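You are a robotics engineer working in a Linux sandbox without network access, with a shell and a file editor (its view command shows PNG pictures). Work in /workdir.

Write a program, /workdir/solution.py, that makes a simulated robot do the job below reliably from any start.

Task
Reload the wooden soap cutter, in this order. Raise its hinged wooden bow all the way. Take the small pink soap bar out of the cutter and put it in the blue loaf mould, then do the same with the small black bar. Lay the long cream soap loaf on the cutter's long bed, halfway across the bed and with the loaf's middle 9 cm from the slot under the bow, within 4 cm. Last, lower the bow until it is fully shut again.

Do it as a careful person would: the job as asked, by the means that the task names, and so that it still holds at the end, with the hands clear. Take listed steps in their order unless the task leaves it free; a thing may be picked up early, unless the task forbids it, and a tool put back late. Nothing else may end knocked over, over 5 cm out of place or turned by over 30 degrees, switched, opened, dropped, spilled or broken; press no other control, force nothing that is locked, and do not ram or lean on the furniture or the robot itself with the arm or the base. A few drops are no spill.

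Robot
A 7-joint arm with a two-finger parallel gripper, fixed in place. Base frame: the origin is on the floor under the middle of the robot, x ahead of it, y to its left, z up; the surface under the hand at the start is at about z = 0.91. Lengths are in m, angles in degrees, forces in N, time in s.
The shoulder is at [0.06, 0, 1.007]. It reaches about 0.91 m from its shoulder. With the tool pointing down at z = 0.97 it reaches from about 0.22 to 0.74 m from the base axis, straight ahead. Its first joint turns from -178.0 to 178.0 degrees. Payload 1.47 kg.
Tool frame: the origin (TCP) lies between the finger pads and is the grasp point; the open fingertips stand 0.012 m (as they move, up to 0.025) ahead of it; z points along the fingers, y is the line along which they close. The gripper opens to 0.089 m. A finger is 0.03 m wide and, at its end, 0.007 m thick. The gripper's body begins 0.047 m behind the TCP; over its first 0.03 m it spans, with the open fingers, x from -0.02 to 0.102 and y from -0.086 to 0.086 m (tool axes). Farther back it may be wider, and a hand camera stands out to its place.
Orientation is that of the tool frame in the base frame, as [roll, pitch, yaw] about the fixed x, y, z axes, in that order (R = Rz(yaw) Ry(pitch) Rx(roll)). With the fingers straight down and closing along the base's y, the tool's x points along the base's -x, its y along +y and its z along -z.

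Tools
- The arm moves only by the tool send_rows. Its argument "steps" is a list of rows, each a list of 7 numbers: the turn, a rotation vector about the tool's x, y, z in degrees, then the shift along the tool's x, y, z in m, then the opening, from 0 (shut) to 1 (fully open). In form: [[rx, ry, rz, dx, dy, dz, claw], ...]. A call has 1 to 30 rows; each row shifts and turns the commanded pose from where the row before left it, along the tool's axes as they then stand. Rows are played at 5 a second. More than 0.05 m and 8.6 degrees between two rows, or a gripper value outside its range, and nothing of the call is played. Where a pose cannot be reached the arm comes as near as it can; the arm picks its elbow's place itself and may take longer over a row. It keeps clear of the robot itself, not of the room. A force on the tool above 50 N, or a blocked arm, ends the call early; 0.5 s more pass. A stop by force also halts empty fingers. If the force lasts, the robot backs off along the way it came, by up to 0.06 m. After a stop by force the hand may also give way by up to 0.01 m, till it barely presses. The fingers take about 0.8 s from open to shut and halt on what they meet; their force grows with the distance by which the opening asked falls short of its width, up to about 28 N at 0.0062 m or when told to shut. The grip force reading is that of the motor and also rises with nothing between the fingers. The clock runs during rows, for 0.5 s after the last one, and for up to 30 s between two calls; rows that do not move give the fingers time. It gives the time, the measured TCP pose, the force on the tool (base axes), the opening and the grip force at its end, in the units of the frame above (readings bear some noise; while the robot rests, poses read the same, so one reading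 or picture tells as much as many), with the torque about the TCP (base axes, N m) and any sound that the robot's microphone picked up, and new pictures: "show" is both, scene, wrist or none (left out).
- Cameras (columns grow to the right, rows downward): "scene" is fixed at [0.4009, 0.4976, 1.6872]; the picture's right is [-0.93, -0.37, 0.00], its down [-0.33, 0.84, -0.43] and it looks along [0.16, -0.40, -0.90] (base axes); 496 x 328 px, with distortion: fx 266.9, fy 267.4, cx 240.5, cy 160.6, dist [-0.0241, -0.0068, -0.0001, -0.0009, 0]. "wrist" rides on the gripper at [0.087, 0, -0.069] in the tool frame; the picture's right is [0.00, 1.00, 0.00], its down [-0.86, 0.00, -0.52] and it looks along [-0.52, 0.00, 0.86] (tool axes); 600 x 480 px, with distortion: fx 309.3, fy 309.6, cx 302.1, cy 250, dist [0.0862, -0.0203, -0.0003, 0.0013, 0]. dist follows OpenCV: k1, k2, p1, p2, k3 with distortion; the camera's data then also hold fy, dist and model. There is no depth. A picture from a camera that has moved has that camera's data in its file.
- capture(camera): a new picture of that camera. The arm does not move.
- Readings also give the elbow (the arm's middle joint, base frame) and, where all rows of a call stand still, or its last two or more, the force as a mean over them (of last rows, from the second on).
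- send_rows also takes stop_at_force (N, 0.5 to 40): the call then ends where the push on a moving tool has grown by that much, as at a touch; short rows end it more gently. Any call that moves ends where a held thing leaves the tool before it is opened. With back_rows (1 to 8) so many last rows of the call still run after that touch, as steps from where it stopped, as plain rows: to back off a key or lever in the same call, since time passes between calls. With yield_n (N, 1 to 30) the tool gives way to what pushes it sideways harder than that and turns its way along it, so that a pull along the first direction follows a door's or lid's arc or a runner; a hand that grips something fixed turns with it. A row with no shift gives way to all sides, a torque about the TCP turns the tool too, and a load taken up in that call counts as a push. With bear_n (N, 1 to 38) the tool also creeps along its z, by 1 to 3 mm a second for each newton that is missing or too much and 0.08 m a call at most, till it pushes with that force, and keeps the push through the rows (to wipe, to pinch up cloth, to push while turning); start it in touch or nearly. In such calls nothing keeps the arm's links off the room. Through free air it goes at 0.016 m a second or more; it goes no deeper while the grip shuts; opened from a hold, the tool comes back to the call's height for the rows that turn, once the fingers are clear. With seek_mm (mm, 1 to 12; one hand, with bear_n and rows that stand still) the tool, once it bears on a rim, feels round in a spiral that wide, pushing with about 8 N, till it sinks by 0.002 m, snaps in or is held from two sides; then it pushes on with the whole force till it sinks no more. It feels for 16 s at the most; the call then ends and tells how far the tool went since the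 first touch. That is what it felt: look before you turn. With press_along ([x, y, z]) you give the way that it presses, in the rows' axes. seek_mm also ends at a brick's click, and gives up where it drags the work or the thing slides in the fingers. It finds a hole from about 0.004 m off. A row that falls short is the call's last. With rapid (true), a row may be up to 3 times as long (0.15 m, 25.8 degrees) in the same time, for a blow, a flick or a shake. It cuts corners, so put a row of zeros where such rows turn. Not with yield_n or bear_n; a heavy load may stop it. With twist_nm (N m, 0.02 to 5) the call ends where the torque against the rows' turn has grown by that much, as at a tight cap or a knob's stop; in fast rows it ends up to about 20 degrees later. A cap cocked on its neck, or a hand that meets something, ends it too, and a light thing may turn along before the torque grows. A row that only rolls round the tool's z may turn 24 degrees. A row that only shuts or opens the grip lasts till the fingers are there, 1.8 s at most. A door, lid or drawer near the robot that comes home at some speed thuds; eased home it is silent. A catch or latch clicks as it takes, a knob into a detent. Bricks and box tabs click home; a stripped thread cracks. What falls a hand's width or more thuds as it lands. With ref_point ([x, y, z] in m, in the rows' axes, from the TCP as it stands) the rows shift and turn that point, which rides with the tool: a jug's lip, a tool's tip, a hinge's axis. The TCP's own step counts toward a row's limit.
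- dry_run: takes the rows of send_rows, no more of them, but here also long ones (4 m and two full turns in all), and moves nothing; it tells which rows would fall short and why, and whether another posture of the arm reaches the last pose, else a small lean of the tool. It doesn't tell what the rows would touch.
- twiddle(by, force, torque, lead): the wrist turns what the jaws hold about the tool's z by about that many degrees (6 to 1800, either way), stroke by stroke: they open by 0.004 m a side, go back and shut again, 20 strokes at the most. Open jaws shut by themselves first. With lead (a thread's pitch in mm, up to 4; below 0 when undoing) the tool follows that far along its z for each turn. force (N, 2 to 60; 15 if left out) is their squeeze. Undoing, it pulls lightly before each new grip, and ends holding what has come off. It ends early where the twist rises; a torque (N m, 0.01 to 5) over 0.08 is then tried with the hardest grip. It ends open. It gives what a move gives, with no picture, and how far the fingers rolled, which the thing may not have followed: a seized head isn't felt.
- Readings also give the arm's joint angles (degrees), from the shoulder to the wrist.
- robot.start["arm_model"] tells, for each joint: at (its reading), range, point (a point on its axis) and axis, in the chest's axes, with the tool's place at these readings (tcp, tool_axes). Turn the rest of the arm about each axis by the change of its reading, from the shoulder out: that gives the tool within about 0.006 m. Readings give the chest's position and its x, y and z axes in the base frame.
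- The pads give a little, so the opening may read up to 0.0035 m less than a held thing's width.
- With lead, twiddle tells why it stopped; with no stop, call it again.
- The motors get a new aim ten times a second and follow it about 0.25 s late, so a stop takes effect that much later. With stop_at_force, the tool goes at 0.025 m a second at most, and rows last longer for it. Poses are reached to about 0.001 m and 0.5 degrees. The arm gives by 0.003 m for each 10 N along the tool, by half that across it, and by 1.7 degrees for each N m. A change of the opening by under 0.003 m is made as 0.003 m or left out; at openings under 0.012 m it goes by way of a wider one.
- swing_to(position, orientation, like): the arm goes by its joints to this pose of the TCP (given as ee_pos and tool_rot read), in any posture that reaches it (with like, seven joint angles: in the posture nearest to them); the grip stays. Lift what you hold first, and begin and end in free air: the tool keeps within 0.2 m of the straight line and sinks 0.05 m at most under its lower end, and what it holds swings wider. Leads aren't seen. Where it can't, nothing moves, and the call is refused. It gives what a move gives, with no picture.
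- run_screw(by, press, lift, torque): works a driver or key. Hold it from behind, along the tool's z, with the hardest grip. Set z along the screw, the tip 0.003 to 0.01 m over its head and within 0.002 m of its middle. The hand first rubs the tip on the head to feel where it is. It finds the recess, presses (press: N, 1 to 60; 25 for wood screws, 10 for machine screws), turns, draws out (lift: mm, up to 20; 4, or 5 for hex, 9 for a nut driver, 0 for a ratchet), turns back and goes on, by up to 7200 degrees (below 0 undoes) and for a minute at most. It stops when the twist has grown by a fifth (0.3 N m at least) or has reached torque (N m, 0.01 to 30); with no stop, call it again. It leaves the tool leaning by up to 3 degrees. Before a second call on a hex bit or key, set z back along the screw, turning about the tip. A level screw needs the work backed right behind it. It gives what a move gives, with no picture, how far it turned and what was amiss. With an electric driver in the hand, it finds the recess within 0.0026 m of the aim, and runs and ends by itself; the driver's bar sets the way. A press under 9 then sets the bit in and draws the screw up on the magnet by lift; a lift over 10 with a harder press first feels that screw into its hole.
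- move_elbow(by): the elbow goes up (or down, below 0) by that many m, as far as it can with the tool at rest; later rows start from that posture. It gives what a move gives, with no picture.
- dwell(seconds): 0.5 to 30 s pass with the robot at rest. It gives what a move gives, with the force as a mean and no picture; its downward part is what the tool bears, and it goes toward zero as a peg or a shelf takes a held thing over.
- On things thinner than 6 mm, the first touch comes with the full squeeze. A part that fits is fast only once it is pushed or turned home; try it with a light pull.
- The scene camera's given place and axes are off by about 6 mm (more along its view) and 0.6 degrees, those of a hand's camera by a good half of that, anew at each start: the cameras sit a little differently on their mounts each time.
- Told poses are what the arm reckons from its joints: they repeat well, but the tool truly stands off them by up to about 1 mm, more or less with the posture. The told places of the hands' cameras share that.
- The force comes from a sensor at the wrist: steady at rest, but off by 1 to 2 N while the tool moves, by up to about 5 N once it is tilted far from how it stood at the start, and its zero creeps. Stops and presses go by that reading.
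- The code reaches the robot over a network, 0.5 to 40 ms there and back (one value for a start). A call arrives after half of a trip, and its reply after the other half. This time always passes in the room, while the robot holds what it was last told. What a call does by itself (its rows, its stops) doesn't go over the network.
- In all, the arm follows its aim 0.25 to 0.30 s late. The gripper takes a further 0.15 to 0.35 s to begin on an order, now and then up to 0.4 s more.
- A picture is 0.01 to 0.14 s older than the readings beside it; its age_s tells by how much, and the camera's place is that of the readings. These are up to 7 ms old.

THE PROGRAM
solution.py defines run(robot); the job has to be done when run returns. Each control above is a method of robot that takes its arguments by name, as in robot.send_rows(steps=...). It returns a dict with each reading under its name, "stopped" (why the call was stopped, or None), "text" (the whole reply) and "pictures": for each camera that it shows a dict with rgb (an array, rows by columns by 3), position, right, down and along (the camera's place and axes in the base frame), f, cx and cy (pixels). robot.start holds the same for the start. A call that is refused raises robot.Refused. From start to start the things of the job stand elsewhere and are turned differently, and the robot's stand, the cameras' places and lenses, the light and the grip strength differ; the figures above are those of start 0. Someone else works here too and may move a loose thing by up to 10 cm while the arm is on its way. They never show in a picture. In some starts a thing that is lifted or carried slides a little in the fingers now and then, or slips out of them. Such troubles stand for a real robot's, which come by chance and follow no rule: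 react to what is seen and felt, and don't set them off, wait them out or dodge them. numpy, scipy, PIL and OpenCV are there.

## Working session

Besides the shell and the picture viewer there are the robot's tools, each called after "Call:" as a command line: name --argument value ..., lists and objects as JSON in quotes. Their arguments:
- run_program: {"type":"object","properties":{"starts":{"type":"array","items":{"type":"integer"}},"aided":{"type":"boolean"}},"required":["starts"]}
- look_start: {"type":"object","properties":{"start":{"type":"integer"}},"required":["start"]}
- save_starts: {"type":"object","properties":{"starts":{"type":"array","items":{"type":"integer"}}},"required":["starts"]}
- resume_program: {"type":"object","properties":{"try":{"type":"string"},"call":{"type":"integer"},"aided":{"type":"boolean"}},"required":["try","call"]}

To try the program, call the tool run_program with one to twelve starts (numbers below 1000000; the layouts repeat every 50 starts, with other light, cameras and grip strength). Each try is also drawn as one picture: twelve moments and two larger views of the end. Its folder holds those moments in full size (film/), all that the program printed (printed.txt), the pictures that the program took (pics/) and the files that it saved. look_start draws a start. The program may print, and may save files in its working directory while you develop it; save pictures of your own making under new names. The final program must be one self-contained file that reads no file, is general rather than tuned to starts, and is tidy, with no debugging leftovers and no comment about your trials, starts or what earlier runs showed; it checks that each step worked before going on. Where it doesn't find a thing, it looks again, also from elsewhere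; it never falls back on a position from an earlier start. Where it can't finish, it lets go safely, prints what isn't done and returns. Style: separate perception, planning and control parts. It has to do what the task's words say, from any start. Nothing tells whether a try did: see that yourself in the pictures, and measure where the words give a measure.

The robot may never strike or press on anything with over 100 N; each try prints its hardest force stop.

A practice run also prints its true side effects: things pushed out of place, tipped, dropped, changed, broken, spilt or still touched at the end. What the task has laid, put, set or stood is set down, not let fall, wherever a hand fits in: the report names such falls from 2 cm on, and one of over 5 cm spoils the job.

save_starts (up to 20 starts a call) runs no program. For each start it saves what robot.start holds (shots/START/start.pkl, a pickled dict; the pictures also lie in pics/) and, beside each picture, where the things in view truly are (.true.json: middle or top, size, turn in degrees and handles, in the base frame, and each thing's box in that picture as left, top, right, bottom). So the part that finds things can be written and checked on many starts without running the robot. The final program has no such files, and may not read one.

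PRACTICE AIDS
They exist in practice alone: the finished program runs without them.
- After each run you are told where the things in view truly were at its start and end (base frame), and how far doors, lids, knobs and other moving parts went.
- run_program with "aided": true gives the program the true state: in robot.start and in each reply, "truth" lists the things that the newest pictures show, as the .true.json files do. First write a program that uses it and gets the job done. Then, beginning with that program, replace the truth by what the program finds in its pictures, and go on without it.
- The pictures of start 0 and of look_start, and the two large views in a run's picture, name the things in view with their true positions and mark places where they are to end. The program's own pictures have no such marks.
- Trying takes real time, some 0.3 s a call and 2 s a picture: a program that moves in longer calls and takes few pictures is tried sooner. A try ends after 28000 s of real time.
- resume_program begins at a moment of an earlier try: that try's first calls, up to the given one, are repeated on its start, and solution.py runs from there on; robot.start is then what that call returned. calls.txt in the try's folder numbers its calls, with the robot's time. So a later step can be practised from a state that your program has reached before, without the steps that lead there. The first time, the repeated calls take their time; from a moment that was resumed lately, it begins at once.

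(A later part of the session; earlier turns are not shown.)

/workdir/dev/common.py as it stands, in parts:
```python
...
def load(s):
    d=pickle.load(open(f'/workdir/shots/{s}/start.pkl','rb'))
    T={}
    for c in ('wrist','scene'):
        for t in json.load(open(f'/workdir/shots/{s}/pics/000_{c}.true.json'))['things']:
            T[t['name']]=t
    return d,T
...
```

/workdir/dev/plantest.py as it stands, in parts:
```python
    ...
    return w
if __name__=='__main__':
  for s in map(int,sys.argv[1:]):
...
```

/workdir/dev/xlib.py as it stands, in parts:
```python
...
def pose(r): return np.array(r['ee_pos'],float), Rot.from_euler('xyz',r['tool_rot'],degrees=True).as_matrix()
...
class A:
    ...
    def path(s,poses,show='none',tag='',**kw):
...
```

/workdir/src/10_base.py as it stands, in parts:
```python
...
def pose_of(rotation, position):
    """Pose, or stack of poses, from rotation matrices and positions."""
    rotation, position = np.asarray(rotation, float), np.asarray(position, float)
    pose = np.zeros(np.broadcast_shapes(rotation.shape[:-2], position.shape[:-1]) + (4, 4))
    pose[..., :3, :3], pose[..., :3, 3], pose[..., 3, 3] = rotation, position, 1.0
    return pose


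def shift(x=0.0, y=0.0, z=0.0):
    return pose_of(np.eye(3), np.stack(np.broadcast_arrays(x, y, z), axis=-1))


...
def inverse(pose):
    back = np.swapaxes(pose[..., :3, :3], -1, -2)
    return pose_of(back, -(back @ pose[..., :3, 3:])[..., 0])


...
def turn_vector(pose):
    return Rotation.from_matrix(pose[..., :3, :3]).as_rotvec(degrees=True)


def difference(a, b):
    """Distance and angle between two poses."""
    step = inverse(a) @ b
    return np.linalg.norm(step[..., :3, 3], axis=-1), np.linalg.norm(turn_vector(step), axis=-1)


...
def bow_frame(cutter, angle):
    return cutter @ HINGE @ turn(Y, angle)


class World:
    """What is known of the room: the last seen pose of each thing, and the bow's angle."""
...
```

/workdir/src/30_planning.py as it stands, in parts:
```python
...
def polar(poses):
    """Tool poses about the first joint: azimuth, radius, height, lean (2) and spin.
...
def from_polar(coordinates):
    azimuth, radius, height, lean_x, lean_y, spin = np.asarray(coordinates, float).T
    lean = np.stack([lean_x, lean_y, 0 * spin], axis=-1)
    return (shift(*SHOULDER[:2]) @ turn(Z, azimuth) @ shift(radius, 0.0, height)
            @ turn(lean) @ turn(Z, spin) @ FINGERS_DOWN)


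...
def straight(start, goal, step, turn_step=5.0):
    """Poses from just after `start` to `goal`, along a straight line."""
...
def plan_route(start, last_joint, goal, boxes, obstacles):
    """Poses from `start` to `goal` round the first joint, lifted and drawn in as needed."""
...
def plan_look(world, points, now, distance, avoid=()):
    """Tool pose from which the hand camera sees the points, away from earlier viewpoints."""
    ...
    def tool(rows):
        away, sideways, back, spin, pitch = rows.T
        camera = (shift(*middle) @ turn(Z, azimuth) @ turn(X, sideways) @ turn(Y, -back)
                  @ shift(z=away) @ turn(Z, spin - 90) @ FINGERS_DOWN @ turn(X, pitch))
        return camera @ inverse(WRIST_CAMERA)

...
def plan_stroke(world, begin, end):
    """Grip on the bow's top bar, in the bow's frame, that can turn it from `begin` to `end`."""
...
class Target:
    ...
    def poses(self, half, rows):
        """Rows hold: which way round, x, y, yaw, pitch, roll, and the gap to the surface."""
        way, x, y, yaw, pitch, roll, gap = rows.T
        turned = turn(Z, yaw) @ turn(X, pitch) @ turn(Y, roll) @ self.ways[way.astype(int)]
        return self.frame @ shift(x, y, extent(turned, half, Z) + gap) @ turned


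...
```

View /workdir/view/wrists0.png

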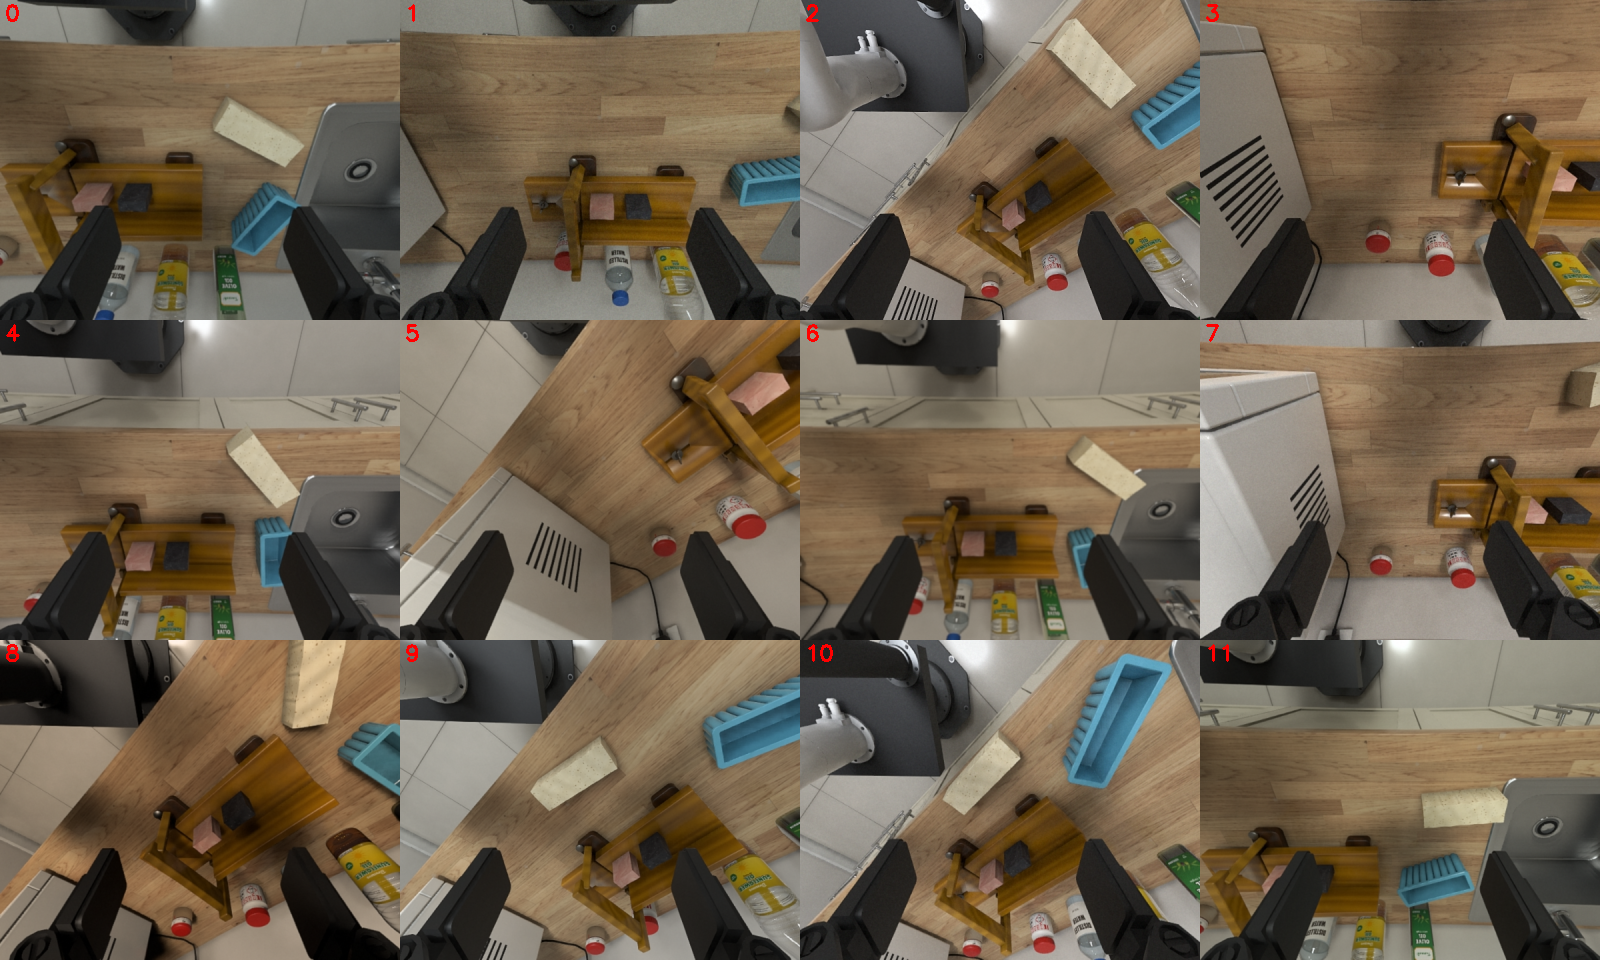

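View /workdir/view/scenes0.png

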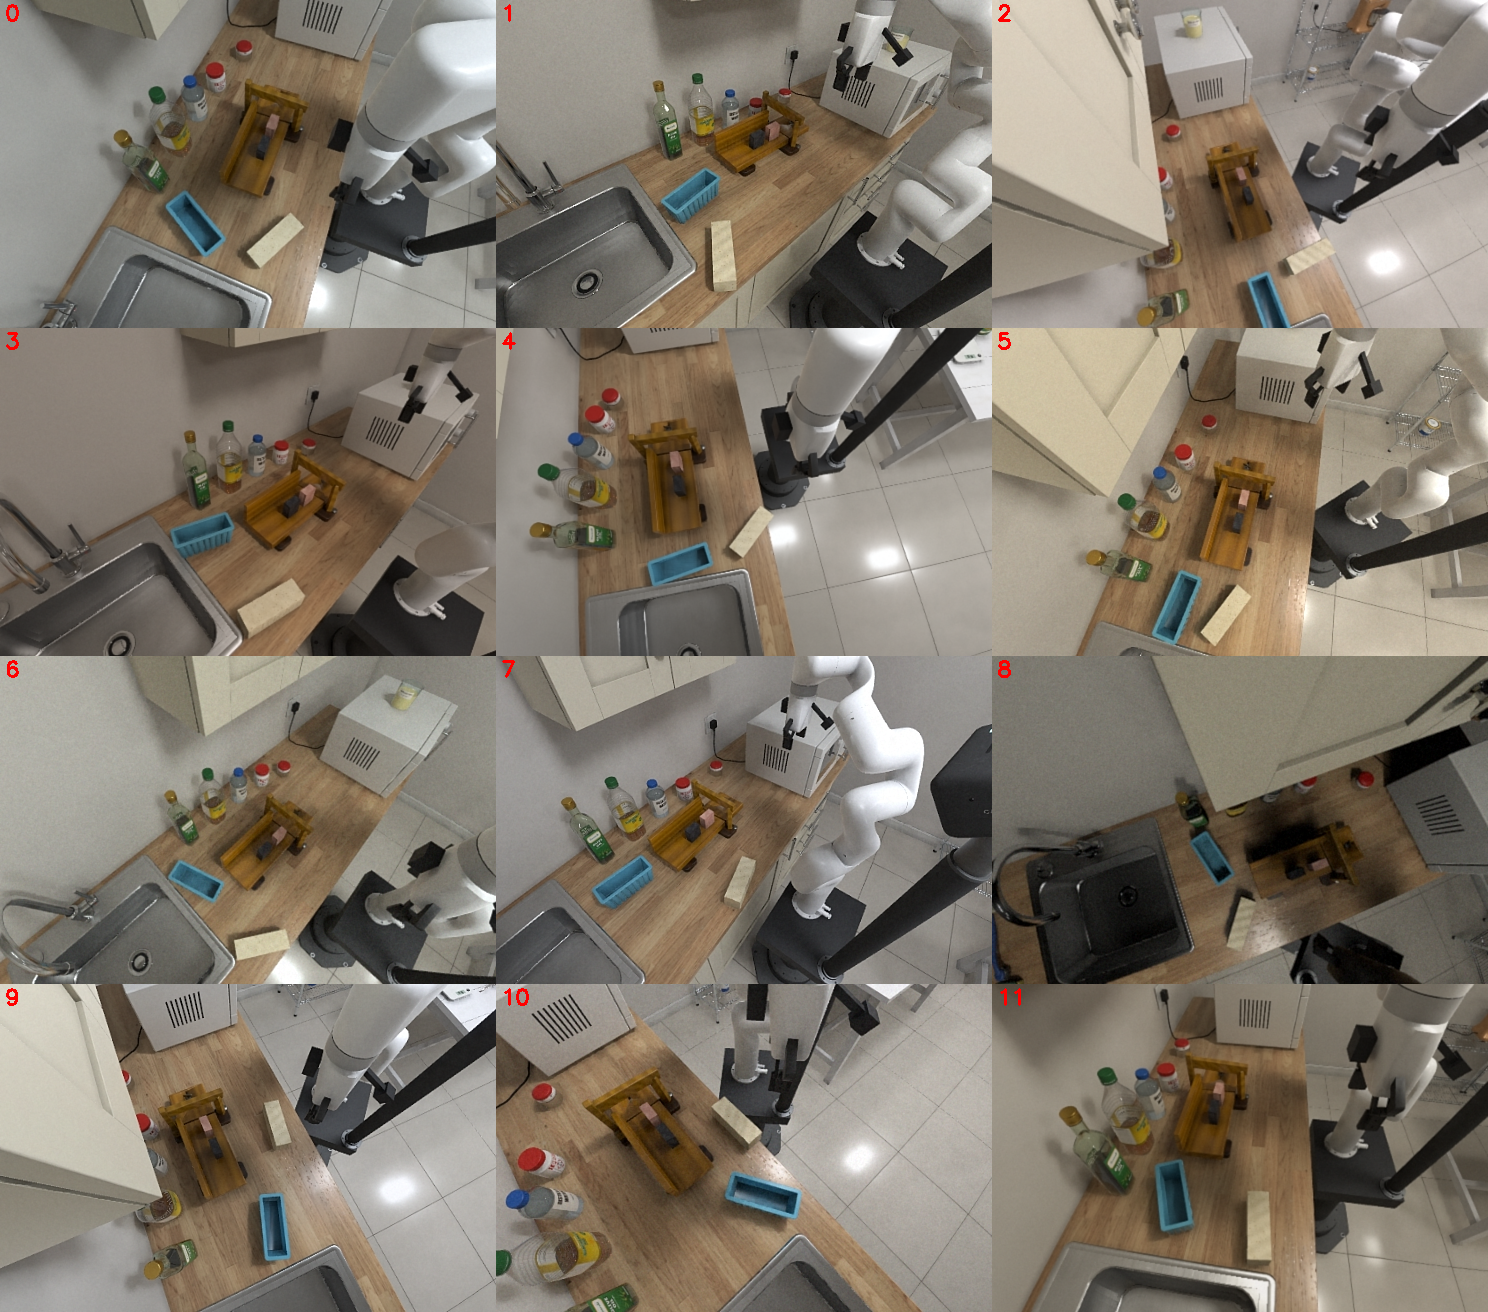

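```bash
cd /workdir; cat shots/0/pics/000_wrist.true.json | head -c 3500; echo; cat solution.py | sed -n 55,120p; ls runs/006_start0 runs/006_start0/pics runs/005_start0/pics
```

```text
{"time_s": 0.0, "things": [{"name": "cutter bow", "centre": [0.499, -0.015, 1.029], "handles": [[0.43, -0.021, 1.05]], "moves": "turns", "axis": [0.0, 1.0, 0.0], "pivot": [0.584, -0.011, 0.95], "now": -0.0, "shut_open": [0.0, 68.0], "box": [4, 222, 114, 409]}, {"name": "pink clay soap bar", "centre": [0.484, 0.042, 0.985], "size": [0.025, 0.052, 0.058], "yaw": 180.0, "tilt": 0, "foot_top_z": [0.956, 1.014], "box": [107, 274, 173, 318]}, {"name": "silicone loaf mould", "centre": [0.579, 0.395, 0.945], "size": [0.18, 0.072, 0.07], "yaw": -27.0, "tilt": 0, "foot_top_z": [0.91, 0.98], "box": [346, 272, 454, 385]}, {"name": "charcoal soap bar", "centre": [0.484, 0.122, 0.985], "size": [0.025, 0.052, 0.058], "yaw": 180.0, "tilt": 0, "foot_top_z": [0.956, 1.014], "box": [176, 275, 229, 318]}, {"name": "oat soap loaf", "centre": [0.364, 0.355, 0.939], "size": [0.158, 0.052, 0.058], "yaw": -118.0, "tilt": 0, "foot_top_z": [0.91, 0.968], "box": [318, 142, 458, 251]}, {"name": "soap cutter bed", "top": [0.484, 0.042, 0.956], "size": [0.18, 0.072], "yaw": -90.0}, {"name": "wooden soap cutter", "centre": [0.495, 0.058, 0.968], "size": [0.393, 0.211, 0.116], "yaw": -90.0, "tilt": 0, "foot_top_z": [0.91, 1.026], "box": [-2, 207, 305, 367]}]}
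    def grip(s,w,**kw):
        s.claw=w/0.089; s.path([pose(s.last)],**kw)
    def swing(s,p,R,seed=None):
        p=np.array(p,float)
        q,e=s.k.ik(p,R,np.radians([np.degrees(np.arctan2(p[1],p[0]-.06)),0,0,80,0,80,0]) if seed is None else seed)
        s.last=s.r.swing_to(position=list(map(float,p)),orientation=list(map(float,Rot.from_matrix(R).as_euler('xyz',degrees=True))),like=list(map(float,np.degrees(q))))
        print('swing',np.degrees(q).round(),e,s.last['joint angles'],s.last['t'],pose(s.last)[0]-p)
def Ry(t): return Rot.from_euler('y',t,degrees=True).as_matrix()
def Rz(t): return Rot.from_euler('z',t,degrees=True).as_matrix()
def bowframe(robot):
    b=truth(robot.capture(camera='scene'))['cutter bow']; h=np.array(b['handles'][0]); o=np.array(b['pivot'])
    print('   bow',b)
    return o,b['now']
def run(robot):
    a=A(robot); T=truth(robot.start); o=np.array(T['cutter bow']['pivot'])
    for p in ([0.36,0.3,1.25],[0.36,0.15,1.25]):
        a.go(p,tool(180,-45),show='wrist')
        for t in a.last['truth']: print('  ',t)
    a.go([0.33,0.25,1.25],tool(180,0)); a.go([0.35,0.1,1.22],tool(90,0))
    a.go(o+[-0.17,0,0.24],tool(0,30))
    for th0,th1,gam,G in ((0,34,54,[-0.130,-0.008,0.108]),(34,64,10,[-0.160,-0.0095,0.119])):
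        o,now=bowframe(robot); th0=now
        G=np.array(G); R=Rz(2.0)@tool(0,94-gam)
        at=lambda t,b=0:(o+Ry(t)@(G-b*R[:,2]),Ry(t)@R)
        a.claw=0.6
        a.go(*at(th0,0.08),show='both')
        a.go(*at(th0),step=0.02,show='both')
        a.grip(0,show='both',tag='shut')
        ts=np.linspace(th0,th1,5)
        for t0,t1 in zip(ts,ts[1:]): a.path([at(t) for t in np.linspace(t0,t1,4)[1:]],tag=f'arc{t1}')
        if th1==64:
            for t in range(65,73):
                a.path([at(t)],tag=f'end{t}'); bowframe(robot)
            a.path([at(69)])
        a.grip(0.05,show='both',tag='open')
        p,R=pose(a.last); a.go(p-0.08*R[:,2],R,show='both')
    o,now=bowframe(robot)
    a.go(o+[-0.17,0.08,0.2],tool(45,10),show='both')
    a.go(o+[-0.1,0.1,0.19],tool(90,0),show='both')
    a.go(o+[-0.17,0.1,0.15],tool(140,-10),show='both')
    a.go(o+[-0.1,0.1,0.19],tool(90,0),show='scene')
    T=truth(a.last); m=T['silicone loaf mould']; mc=np.array(m['centre'])
    # grip across the thickness
    b=T['pink clay soap bar']; c=np.array(b['centre']); R=tool(b['yaw']%180+90 if b['yaw']%180<90 else b['yaw']%180-90,-10)
    g=c+[0,0.005,0.029+0.003]
    a.claw=0.5; a.go(g-0.07*R[:,2],R,show='wrist'); a.go(g,R,step=0.02,show='both'); a.grip(0,show='wrist',tag='shut')
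    a.go(g-0.12*R[:,2],R,show='both',tag='lift')
    R=tool(m['yaw']+180,-10); u=tool(m['yaw']+180,0)[:,0]
    g=mc+u*(0.005-0.035); g[2]=0.918+0.058+0.003
    a.go(g+[0,0,0.12],R,show='both'); a.go(g+[0,0,0.07],R,show='both')
    a.go(g+[0,0,-0.005],R,step=0.01,stop_at_force=4,show='both',tag='down'); print(truth(a.last)['pink clay soap bar'],truth(a.last)['silicone loaf mould'])
    a.grip(0.03,show='both',tag='open'); print(truth(a.last)['pink clay soap bar'],truth(a.last)['silicone loaf mould'])
    a.go(g+[0,0,0.12],R,show='both'); print(truth(a.last)['pink clay soap bar'],truth(a.last)['silicone loaf mould'])
    pickle.dump(a.log,open('log.pkl','wb'))
runs/005_start0/pics:
000_scene.json
000_scene.png
000_wrist.json
000_wrist.png
002_scene.json
002_scene.png
002_wrist.json
002_wrist.png
003_scene.json
003_scene.png
003_wrist.json
003_wrist.png
004_scene.json
004_scene.png
004_wrist.json
004_wrist.png
013_scene.json
013_scene.png
013_wrist.json
013_wrist.png
015_scene.json
015_scene.png
016_scene.json
016_scene.png
016_wrist.json
016_wrist.png
019_scene.json
019_scene.png
019_wrist.json
019_wrist.png
020_scene.json
020_scene.png
020_wrist.json
020_wrist.png
021_scene.json
021_scene.png
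021_wrist.json
021_wrist.png
022_scene.json
022_scene.png
022_wrist.json
022_wrist.png
023_scene.json
023_scene.png
023_wrist.json
023_wrist.png
024_scene.json
024_scene.png
024_wrist.json
024_wrist.png
025_scene.json
025_scene.png
025_wrist.json
025_wrist.png
026_scene.json
026_scene.png
026_wrist.json
026_wrist.png

runs/006_start0:
calls.txt
film
film.png
log.pkl
pics
printed.txt
solution.py

runs/006_start0/pics:
000_scene.json
000_scene.png
000_wrist.json
000_wrist.png
001_wrist.json
001_wrist.png
002_wrist.json
002_wrist.png
008_scene.json
008_scene.png
009_scene.json
009_scene.png
009_wrist.json
009_wrist.png
010_scene.json
010_scene.png
010_wrist.json
010_wrist.png
011_scene.json
011_scene.png
011_wrist.json
011_wrist.png
016_scene.json
016_scene.png
016_wrist.json
016_wrist.png
017_scene.json
017_scene.png
017_wrist.json
017_wrist.png
018_scene.json
018_scene.png
019_scene.json
019_scene.png
019_wrist.json
019_wrist.png
020_scene.json
020_scene.png
020_wrist.json
020_wrist.png
021_scene.json
021_scene.png
021_wrist.json
021_wrist.png
028_scene.json
028_scene.png
030_scene.json
030_scene.png
032_scene.json
032_scene.png
034_scene.json
034_scene.png
036_scene.json
036_scene.png
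038_scene.json
038_scene.png
040_scene.json
040_scene.png
042_scene.json
042_scene.png
044_scene.json
044_scene.png
044_wrist.json
044_wrist.png
045_scene.json
045_scene.png
045_wrist.json
045_wrist.png
046_scene.json
046_scene.png
047_scene.json
047_scene.png
047_wrist.json
047_wrist.png
048_scene.json
048_scene.png
048_wrist.json
048_wrist.png
049_scene.json
049_scene.png
049_wrist.json
049_wrist.png
050_scene.json
050_scene.png
051_wrist.json
051_wrist.png
052_scene.json
052_scene.png
052_wrist.json
052_wrist.png
053_wrist.json
053_wrist.png
054_scene.json
054_scene.png
054_wrist.json
054_wrist.png
055_scene.json
055_scene.png
055_wrist.json
055_wrist.png
056_scene.json
056_scene.png
056_wrist.json
056_wrist.png
057_scene.json
057_scene.png
057_wrist.json
057_wrist.png
058_scene.json
058_scene.png
058_wrist.json
058_wrist.png
059_scene.json
059_scene.png
059_wrist.json
059_wrist.png
```

```bash
cd /workdir; cat > dev/mosaic.py <<'EOF'
import sys,cv2,numpy as np,glob,os
def mosaic(ims,cols=4,scale=0.667,labels=None):
    out=[]
    for i,im in enumerate(ims):
        h,w=int(480*scale),int(600*scale)
        f=min(w/im.shape[1],h/im.shape[0]); r=cv2.resize(im,None,fx=f,fy=f,interpolation=cv2.INTER_AREA)
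        c=np.zeros((h,w,3),np.uint8); c[:r.shape[0],:r.shape[1]]=r[:h,:w]
        if labels: cv2.putText(c,str(labels[i]),(3,16),0,0.5,(0,0,255),1,cv2.LINE_AA)
        out.append(c)
    while len(out)%cols: out.append(np.zeros_like(out[0]))
    return np.vstack([np.hstack(out[i:i+cols]) for i in range(0,len(out),cols)])
if __name__=='__main__':
    run=sys.argv[1]; 
    fs=[f'/workdir/runs/{run}/pics/{int(a.rstrip("s")):03d}_{"scene" if a.endswith("s") else "wrist"}.png' for a in sys.argv[2:]] or sorted(glob.glob(f'/workdir/runs/{run}/pics/*_wrist.png'))
    cv2.imwrite('/workdir/view/a.png',mosaic([cv2.imread(f) for f in fs],labels=[os.path.basename(f)[:3] for f in fs],cols=4 if len(fs)<=16 else 6,scale=0.667 if len(fs)<=16 else 0.45))
EOF
python3 dev/mosaic.py 006_start0 9 10 17 19 45 47 48 49 51 53 54 55 56 57 58 59; cat runs/006_start0/calls.txt | head -8; python3 - <<'EOF'
import pickle
L=pickle.load(open('/workdir/runs/006_start0/log.pkl','rb'))
print(L[-3]['text']); print(L[-3]['stopped']); print(L[-1]['truth'])
EOF
```

```text
1 1.9 s send_rows
2 3.3 s send_rows
3 5.5 s send_rows
4 8.6 s send_rows
5 11.9 s send_rows
6 11.9 s capture
7 12.9 s send_rows
8 14.2 s send_rows
t: 64.7
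ee_pos: [0.6057, 0.3815, 0.9973]
tool_rot: [179.6, 9.8, 152.8]
wrist_force: [-0.3, -0.9, 0.6]
ft_torque: [0.04, -0.02, 0.0]
grip_width: 0.0247
grip_force: 27.9
joint angles: [33.0, 37.8, 8.4, 60.5, -14.3, 78.1, -110.8]
elbow: [0.2411, 0.127, 1.207]
joints allow a turn about the tool's z of: [300.0, -70.0]
chest position: [0.0002, 0.0001, 1.0071]
chest axes: [[1.0, 0.0, 0.0], [0.0, 1.0, 0.0], [0.0, 0.0, 1.0]]
stopped in row 7: the force on the tool changed by as much as was asked; the commanded pose now lies on the row's line, as far along as the tool got
stopped in row 7: the force on the tool changed by as much as was asked; the commanded pose now lies on the row's line, as far along as the tool got
[{'name': 'cutter bow', 'centre': [0.626, -0.017, 1.059], 'handles': [[0.619, -0.024, 1.13]], 'moves': 'turns', 'axis': [0.0, 1.0, 0.0], 'pivot': [0.585, -0.014, 0.95], 'now': 67.8, 'shut_open': [0.0, 68.0]}, {'name': 'pink clay soap bar', 'centre': [0.61, 0.38, 0.944], 'size': [0.025, 0.052, 0.058], 'yaw': -117.0, 'tilt': 0, 'foot_top_z': [0.915, 0.973]}, {'name': 'silicone loaf mould', 'centre': [0.579, 0.395, 0.945], 'size': [0.18, 0.072, 0.07], 'yaw': -27.0, 'tilt': 0, 'foot_top_z': [0.91, 0.98]}, {'name': 'charcoal soap bar', 'centre': [0.485, 0.119, 0.985], 'size': [0.025, 0.052, 0.058], 'yaw': 180.0, 'tilt': 0, 'foot_top_z': [0.956, 1.014]}, {'name': 'oat soap loaf', 'centre': [0.364, 0.355, 0.939], 'size': [0.158, 0.052, 0.058], 'yaw': -118.0, 'tilt': 0, 'foot_top_z': [0.91, 0.968]}, {'name': 'olive oil bottle', 'centre': [0.75, 0.32, 1.054], 'size': [0.062, 0.062, 0.288], 'yaw': -90.0, 'tilt': 0, 'foot_top_z': [0.91, 1.198]}, {'name': 'lid', 'centre': [0.75, 0.32, 1.191], 'size': [0.033, 0.033, 0.02], 'yaw': -90.0, 'tilt': 0, 'foot_top_z': [1.181, 1.201]}, {'name':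 'sunflower oil bottle', 'centre': [0.75, 0.18, 1.046], 'size': [0.08, 0.08, 0.273], 'yaw': -90.0, 'tilt': 0, 'foot_top_z': [0.91, 1.183]}, {'name': 'lid', 'centre': [0.75, 0.18, 1.177], 'size': [0.037, 0.037, 0.018], 'yaw': -90.0, 'tilt': 0, 'foot_top_z': [1.168, 1.186]}, {'name': 'wooden soap cutter', 'centre': [0.495, 0.056, 0.968], 'size': [0.393, 0.211, 0.116], 'yaw': -90.0, 'tilt': 0, 'foot_top_z': [0.91, 1.026]}, {'name': 'tap lever', 'centre': [0.778, 0.691, 0.982], 'handles': [[0.778, 0.686, 1.048]], 'moves': 'turns', 'axis': [0.0, -1.0, 0.0], 'pivot': [0.778, 0.705, 0.962], 'now': -0.0, 'shut_open': [0.0, 40.0]}, {'name': 'distilled water bottle cap', 'centre': [0.75, 0.04, 1.075], 'size': [0.038, 0.037, 0.015], 'yaw': -90.0, 'tilt': 0, 'foot_top_z': [1.068, 1.083]}, {'name': 'distilled water bottle', 'centre': [0.75, 0.04, 0.995], 'size': [0.072, 0.072, 0.17], 'yaw': -90.0, 'tilt': 0, 'foot_top_z': [0.91, 1.08]}, {'name': 'tap spout', 'centre': [0.701, 0.751, 1.182], 'handles': [[0.588, 0.751, 1.146]], 'moves': 'turns', 'axis': [0.0, 0.0, 1.0], 'pivot': [0.778, 0.751, 1.002], 'now': 0.0, 'shut_open': [0.0, 60.0]}]
```

View /workdir/view/a.png

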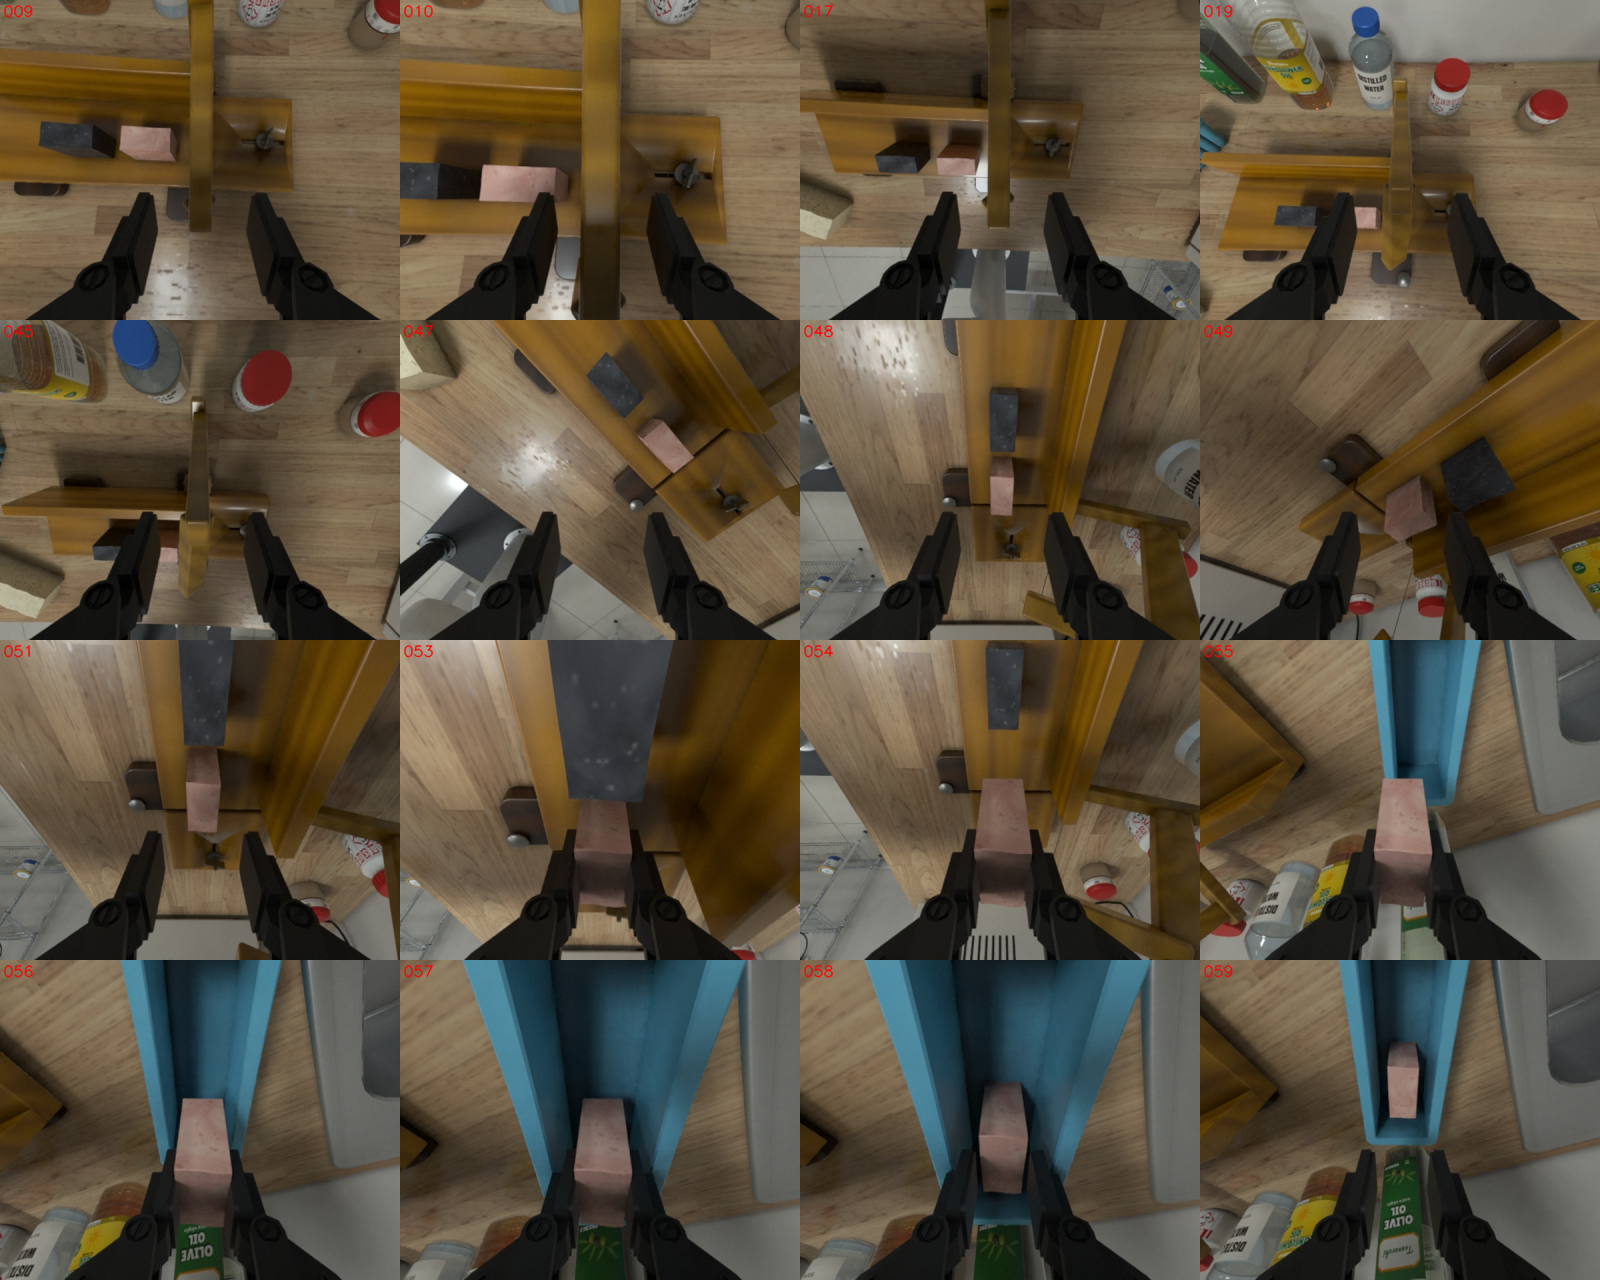

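```bash
cd /workdir; cat > src/40_control.py <<'EOF'

# ======================================================================== control


class Setback(Exception):
    """A step went wrong and may be tried again."""


class Impasse(Exception):
    """The job cannot go on."""


class Arm:
    """Moves the tool along poses, each move counted from where the tool was last read."""

    def __init__(self, robot):
        self.robot = robot
        self.opening = FULL_OPENING
        self._read(robot.start)

    def _read(self, reply):
        self.reply = reply
        rotation = Rotation.from_euler("xyz", reply["tool_rot"], degrees=True)
        self.pose = pose_of(rotation.as_matrix(), reply["ee_pos"])
        self.width = reply["grip_width"]
        self.last_joint = reply["joint angles"][-1]

    def picture(self, camera):
        self._read(self.robot.capture(camera=camera))
        return self.reply["pictures"][camera]

    def follow(self, poses, **guard):
        """Play the poses as rows.  False if the arm was stopped or fell short on the way."""
        steps = inverse(np.r_[self.pose[None], poses[:-1]]) @ poses
        rows = np.c_[turn_vector(steps), steps[:, :3, 3], np.full(len(steps), self.opening / FULL_OPENING)]
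        for part in np.array_split(rows, -(-len(rows) // 30)):
            self._read(self.robot.send_rows(steps=part.tolist(), **guard))
            if self.reply["stopped"] or "out of reach" in self.reply["text"]:
                return False
        return True

    def slide(self, goal, step=0.015):
        """Go straight to a pose through free air, and come to rest there."""
        return self.follow(np.r_[straight(self.pose, goal, step), goal[None]])

    def feel_towards(self, goal, force, slow_for=0.012):
        """Go straight to a pose, the last stretch slowly.  False if a touch ends it sooner."""
        way = straight(self.pose, goal, 0.002)
        slow = min(len(way), round(slow_for / 0.002))
        return self.follow(np.r_[way[:-slow][::-3][::-1], way[-slow:]], stop_at_force=force)

    def grip(self, opening):
        self.opening = min(opening, FULL_OPENING)
        self._read(self.robot.send_rows(steps=[[0.0] * 6 + [self.opening / FULL_OPENING]]))

    def holds(self, width):
        return self.opening == 0.0 and -0.005 < self.width - width < 0.004

    def swing(self, goal):
        """Go to a pose by the joints, ending with the elbow up and the wrist untwisted."""
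        azimuth, *_, spin = polar(goal[None])[0]
        try:
            self._read(self.robot.swing_to(
                position=goal[:3, 3].tolist(), like=[azimuth, 0.0, 0.0, 80.0, 0.0, 80.0, -spin],
                orientation=Rotation.from_matrix(goal[:3, :3]).as_euler("xyz", degrees=True).tolist()))
        except self.robot.Refused:
            return False
        return not self.reply["stopped"]
EOF
cat > src/50_job.py <<'EOF'

# ======================================================================== the job

TRIES = 7
BOW_MARKS = (BOW_SHUT, 24.0, 47.0, BOW_OPEN)
BOW_OPENING = 0.045
OVERVIEWS = from_polar([(azimuth, 0.33, 1.27, 0.0, -40.0, 0.0) for azimuth in (35.0, 0.0, 70.0)])


class Job:
    def __init__(self, robot):
        self.arm = Arm(robot)
        self.world = World(shift(*robot.start["pictures"]["scene"]["position"]))
        self.eyes = Eyes(self.world)

    # ---------------------------------------------------------------- looking

    def glance(self, camera="wrist", wanted=None):
        """Bring the world up to date from one picture; gives the things that were found."""
        picture = self.arm.picture(camera)
        return self.eyes.observe(picture, camera, self.arm.pose, self.arm.width, wanted)

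    def inspect(self, name):
        """Find a thing from close by, looking from elsewhere if it does not show."""
        viewpoints = []
        for overview in (None, None, *OVERVIEWS):
            if overview is not None:
                self.travel(overview)
                if name not in self.glance(wanted=name) and name not in self.glance("scene", name):
                    continue
            if name in self.world.poses and self.world.wall is not None:
                self.travel(plan_look(self.world, name, self.arm.pose, viewpoints))
                if name in self.glance(wanted=name):
                    return
                viewpoints.append(self.arm.pose @ WRIST_CAMERA)
                self.glance("scene", name)
        raise Impasse(f"the {name} is nowhere to be seen")

    def survey(self):
        self.glance("scene")
        self.glance()
        for name in (CUTTER, MOULD, LOAF):
            self.persist(self.inspect, name)

    # ----------------------------------------------------------------- moving

    def travel(self, goal):
        route, cost = plan_route(self.world, self.arm.pose, self.arm.last_joint, self.arm.width, goal)
        if cost >= FORBIDDEN:
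            raise Setback("there is no free way")
        self.check_move(self.arm.follow(route))

    def check_move(self, completed):
        self.check_load()
        if not completed:
            raise Setback(self.arm.reply["stopped"] or "a pose was out of reach")

    def check_load(self):
        load = self.world.load
        if load and not self.arm.holds(load.width):
            self.world.let_go(self.arm.pose)
            raise Setback(f"the {load.name} slipped out of the fingers")

    def get_clear(self):
        """After a setback: let go of what is not carried, and back out into free air."""
        if not self.world.load:
            self.arm.grip(min(self.arm.width + PICK_PLAY, FULL_OPENING))
        way_out = plan_way_out(self.world, self.arm.pose, self.arm.width)
        self.arm.slide(way_out, 0.008)

    def persist(self, step, *arguments):
        """Carry out a step, trying again after setbacks."""
        for _ in range(TRIES):
            try:
                return step(*arguments)
            except Setback as setback:
                reason = str(setback)
                print(f"Trying again: {reason}.")
                self.get_clear()
        raise Impasse(reason)

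    # ---------------------------------------------------------------- the bow

    def turn_bow(self, goal):
        """Turn the bow, stroke by stroke, until it is felt and seen to be at its stop."""
        self.inspect(CUTTER)
        marks = BOW_MARKS if goal == BOW_OPEN else BOW_MARKS[::-1]
        for mark in marks[1:]:
            if mark == goal or (mark - self.world.bow) * (goal - marks[0]) > 8.0 * BOW_OPEN:
                self.stroke(mark, against_stop=mark == goal)
        self.inspect(CUTTER)
        if abs(self.world.bow - goal) > 3.0:
            raise Setback("the bow is not at its stop")

    def stroke(self, end, against_stop):
        world, arm = self.world, self.arm
        grip, cost = plan_stroke(world, world.bow, end)
        if cost >= FORBIDDEN:
            raise Setback("the bow cannot be reached")
        expected = world.bow_frame() @ grip
        arm.grip(BOW_OPENING)
        self.travel(expected @ shift(z=-APPROACH))
        if CUTTER not in self.glance(wanted=CUTTER) or has_moved(expected, world.bow_frame() @ grip):
            raise Setback("the bow is not where it was")
        self.reach_for(world.bow_frame() @ grip, BOW_WIDTH, "bow")

        def arc(stop, step):
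            angles = np.linspace(world.bow, stop, int(abs(stop - world.bow) / step) + 2)[1:]
            return bow_frame(world.poses[CUTTER], angles) @ inverse(world.bow_frame()) @ arm.pose

        def swing_bow(stop, step, **guard):
            before = inverse(world.bow_frame()) @ arm.pose
            completed = arm.follow(arc(stop, step), **guard)
            world.bow = turn_vector(inverse(world.poses[CUTTER]) @ arm.pose @ inverse(before))[1]
            if not arm.holds(BOW_WIDTH):
                raise Setback("the bow slipped out of the fingers")
            return completed

        way = np.sign(end - world.bow) if not against_stop else (1.0 if end == BOW_OPEN else -1.0)
        short_of = end - 4.0 * way * against_stop
        if (short_of - world.bow) * way > 0.5 and not swing_bow(short_of, 1.5, stop_at_force=12.0):
            raise Setback("the bow is blocked")
        if against_stop:
            for _ in range(3):
                free = swing_bow(end + 5.0 * way, 0.4, stop_at_force=4.0)
                if free or (end - world.bow) * way < 1.5:
                    break
            world.bow = end
        arm.grip(BOW_OPENING)
        self.check_move(arm.slide(arm.pose @ shift(z=-APPROACH)))

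    def reach_for(self, grasp, width, name):
        """From just behind a grasp, go in and shut the fingers on something of that width."""
        self.check_move(self.arm.slide(grasp @ shift(z=-APPROACH + 0.005)))
        if not self.arm.feel_towards(grasp, force=4.0) and difference(self.arm.pose, grasp)[0] > 0.003:
            raise Setback(f"the fingers met something on their way to the {name}")
        self.arm.grip(0.0)
        if not self.arm.holds(width):
            raise Setback(f"the fingers did not get hold of the {name}")

    # --------------------------------------------------------------- the soap

    def move_soap(self, name):
        """Take a piece of soap to its place, by way of the counter if it needs a new grip."""
        world = self.world
        for _ in range(4):
            if not world.load:
                self.inspect(holder_of(name))
                if not world.in_place(name):
                    self.inspect(name)
                if world.in_place(name):
                    return
                self.pick_up(name)
            self.set_down()
        raise Setback(f"the {name} does not stay in its place")

    def pick_up(self, name):
        world, arm = self.world, self.arm
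        axis, grasp, cost = plan_pick(world, name)
        if cost >= FORBIDDEN:
            raise Setback(f"the {name} cannot be gripped where it is")
        width, held = 2 * SOAP[name][axis], inverse(grasp) @ world.poses[name]
        arm.grip(width + PICK_PLAY)
        self.travel(grasp @ shift(z=-APPROACH))
        if name not in self.glance(wanted=name) or has_moved(grasp, world.poses[name] @ inverse(held)):
            raise Setback(f"the {name} is not where it was")
        self.reach_for(world.poses[name] @ inverse(held), width, name)
        world.take(name, axis, arm.pose)
        self.check_move(arm.slide(shift(z=APPROACH) @ arm.pose, 0.01))
        self.glance()

    def set_down(self):
        world, arm = self.world, self.arm
        name, holder = world.load.name, holder_of(world.load.name)
        place = plan_set_down(world, arm.pose)
        self.travel(place.hover)
        if holder not in self.glance(wanted=holder) and not place.parked:
            self.inspect(holder)
        expected, place = place, plan_set_down(world, arm.pose, place)
        if difference(arm.pose, place.hover)[0] > 0.03 or has_moved(expected.tool, place.tool, 0.03):
            raise Setback(f"the place for the {name} is not where it was")
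        self.check_move(arm.slide(place.hover))
        self.lower(place)

    def lower(self, place):
        """Lower the load until it rests, let go of it and rise."""
        world, arm = self.world, self.arm
        arm.feel_towards(shift(z=-0.006 * (place.gap < 0.002)) @ place.tool, force=3.5, slow_for=0.02)
        self.check_load()
        if arm.pose[2, 3] - place.tool[2, 3] > 0.007:
            raise Setback(f"the {world.load.name} met something on its way down")
        arm.grip(place.opening)
        world.let_go(arm.pose)
        self.check_move(arm.slide(shift(z=place.hover[2, 3] - arm.pose[2, 3]) @ arm.pose, 0.008))

    # ------------------------------------------------------------------ the end

    def finish(self):
        """Set down whatever is still carried, and move the hand clear."""
        try:
            if self.world.load:
                place = plan_set_down(self.world, self.arm.pose, park=True)
                self.travel(place.hover)
                self.lower(place)
            self.travel(OVERVIEWS[0])
        except Setback:
            self.get_clear()


def run(robot):
    job = Job(robot)
    steps = [("raise the bow", job.turn_bow, BOW_OPEN),
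             ("put the pink bar in the mould", job.move_soap, PINK),
             ("put the black bar in the mould", job.move_soap, BLACK),
             ("lay the loaf on the bed", job.move_soap, LOAF),
             ("shut the bow", job.turn_bow, BOW_SHUT)]
    try:
        job.survey()
        while steps:
            job.persist(*steps[0][1:])
            steps.pop(0)
        print("The cutter is reloaded.")
    except (Impasse, robot.Refused) as reason:
        print(f"Stopped, as {reason}. Not done: {'; '.join(step[0] for step in steps)}.")
    job.finish()
EOF
```

```text
(no output)
```

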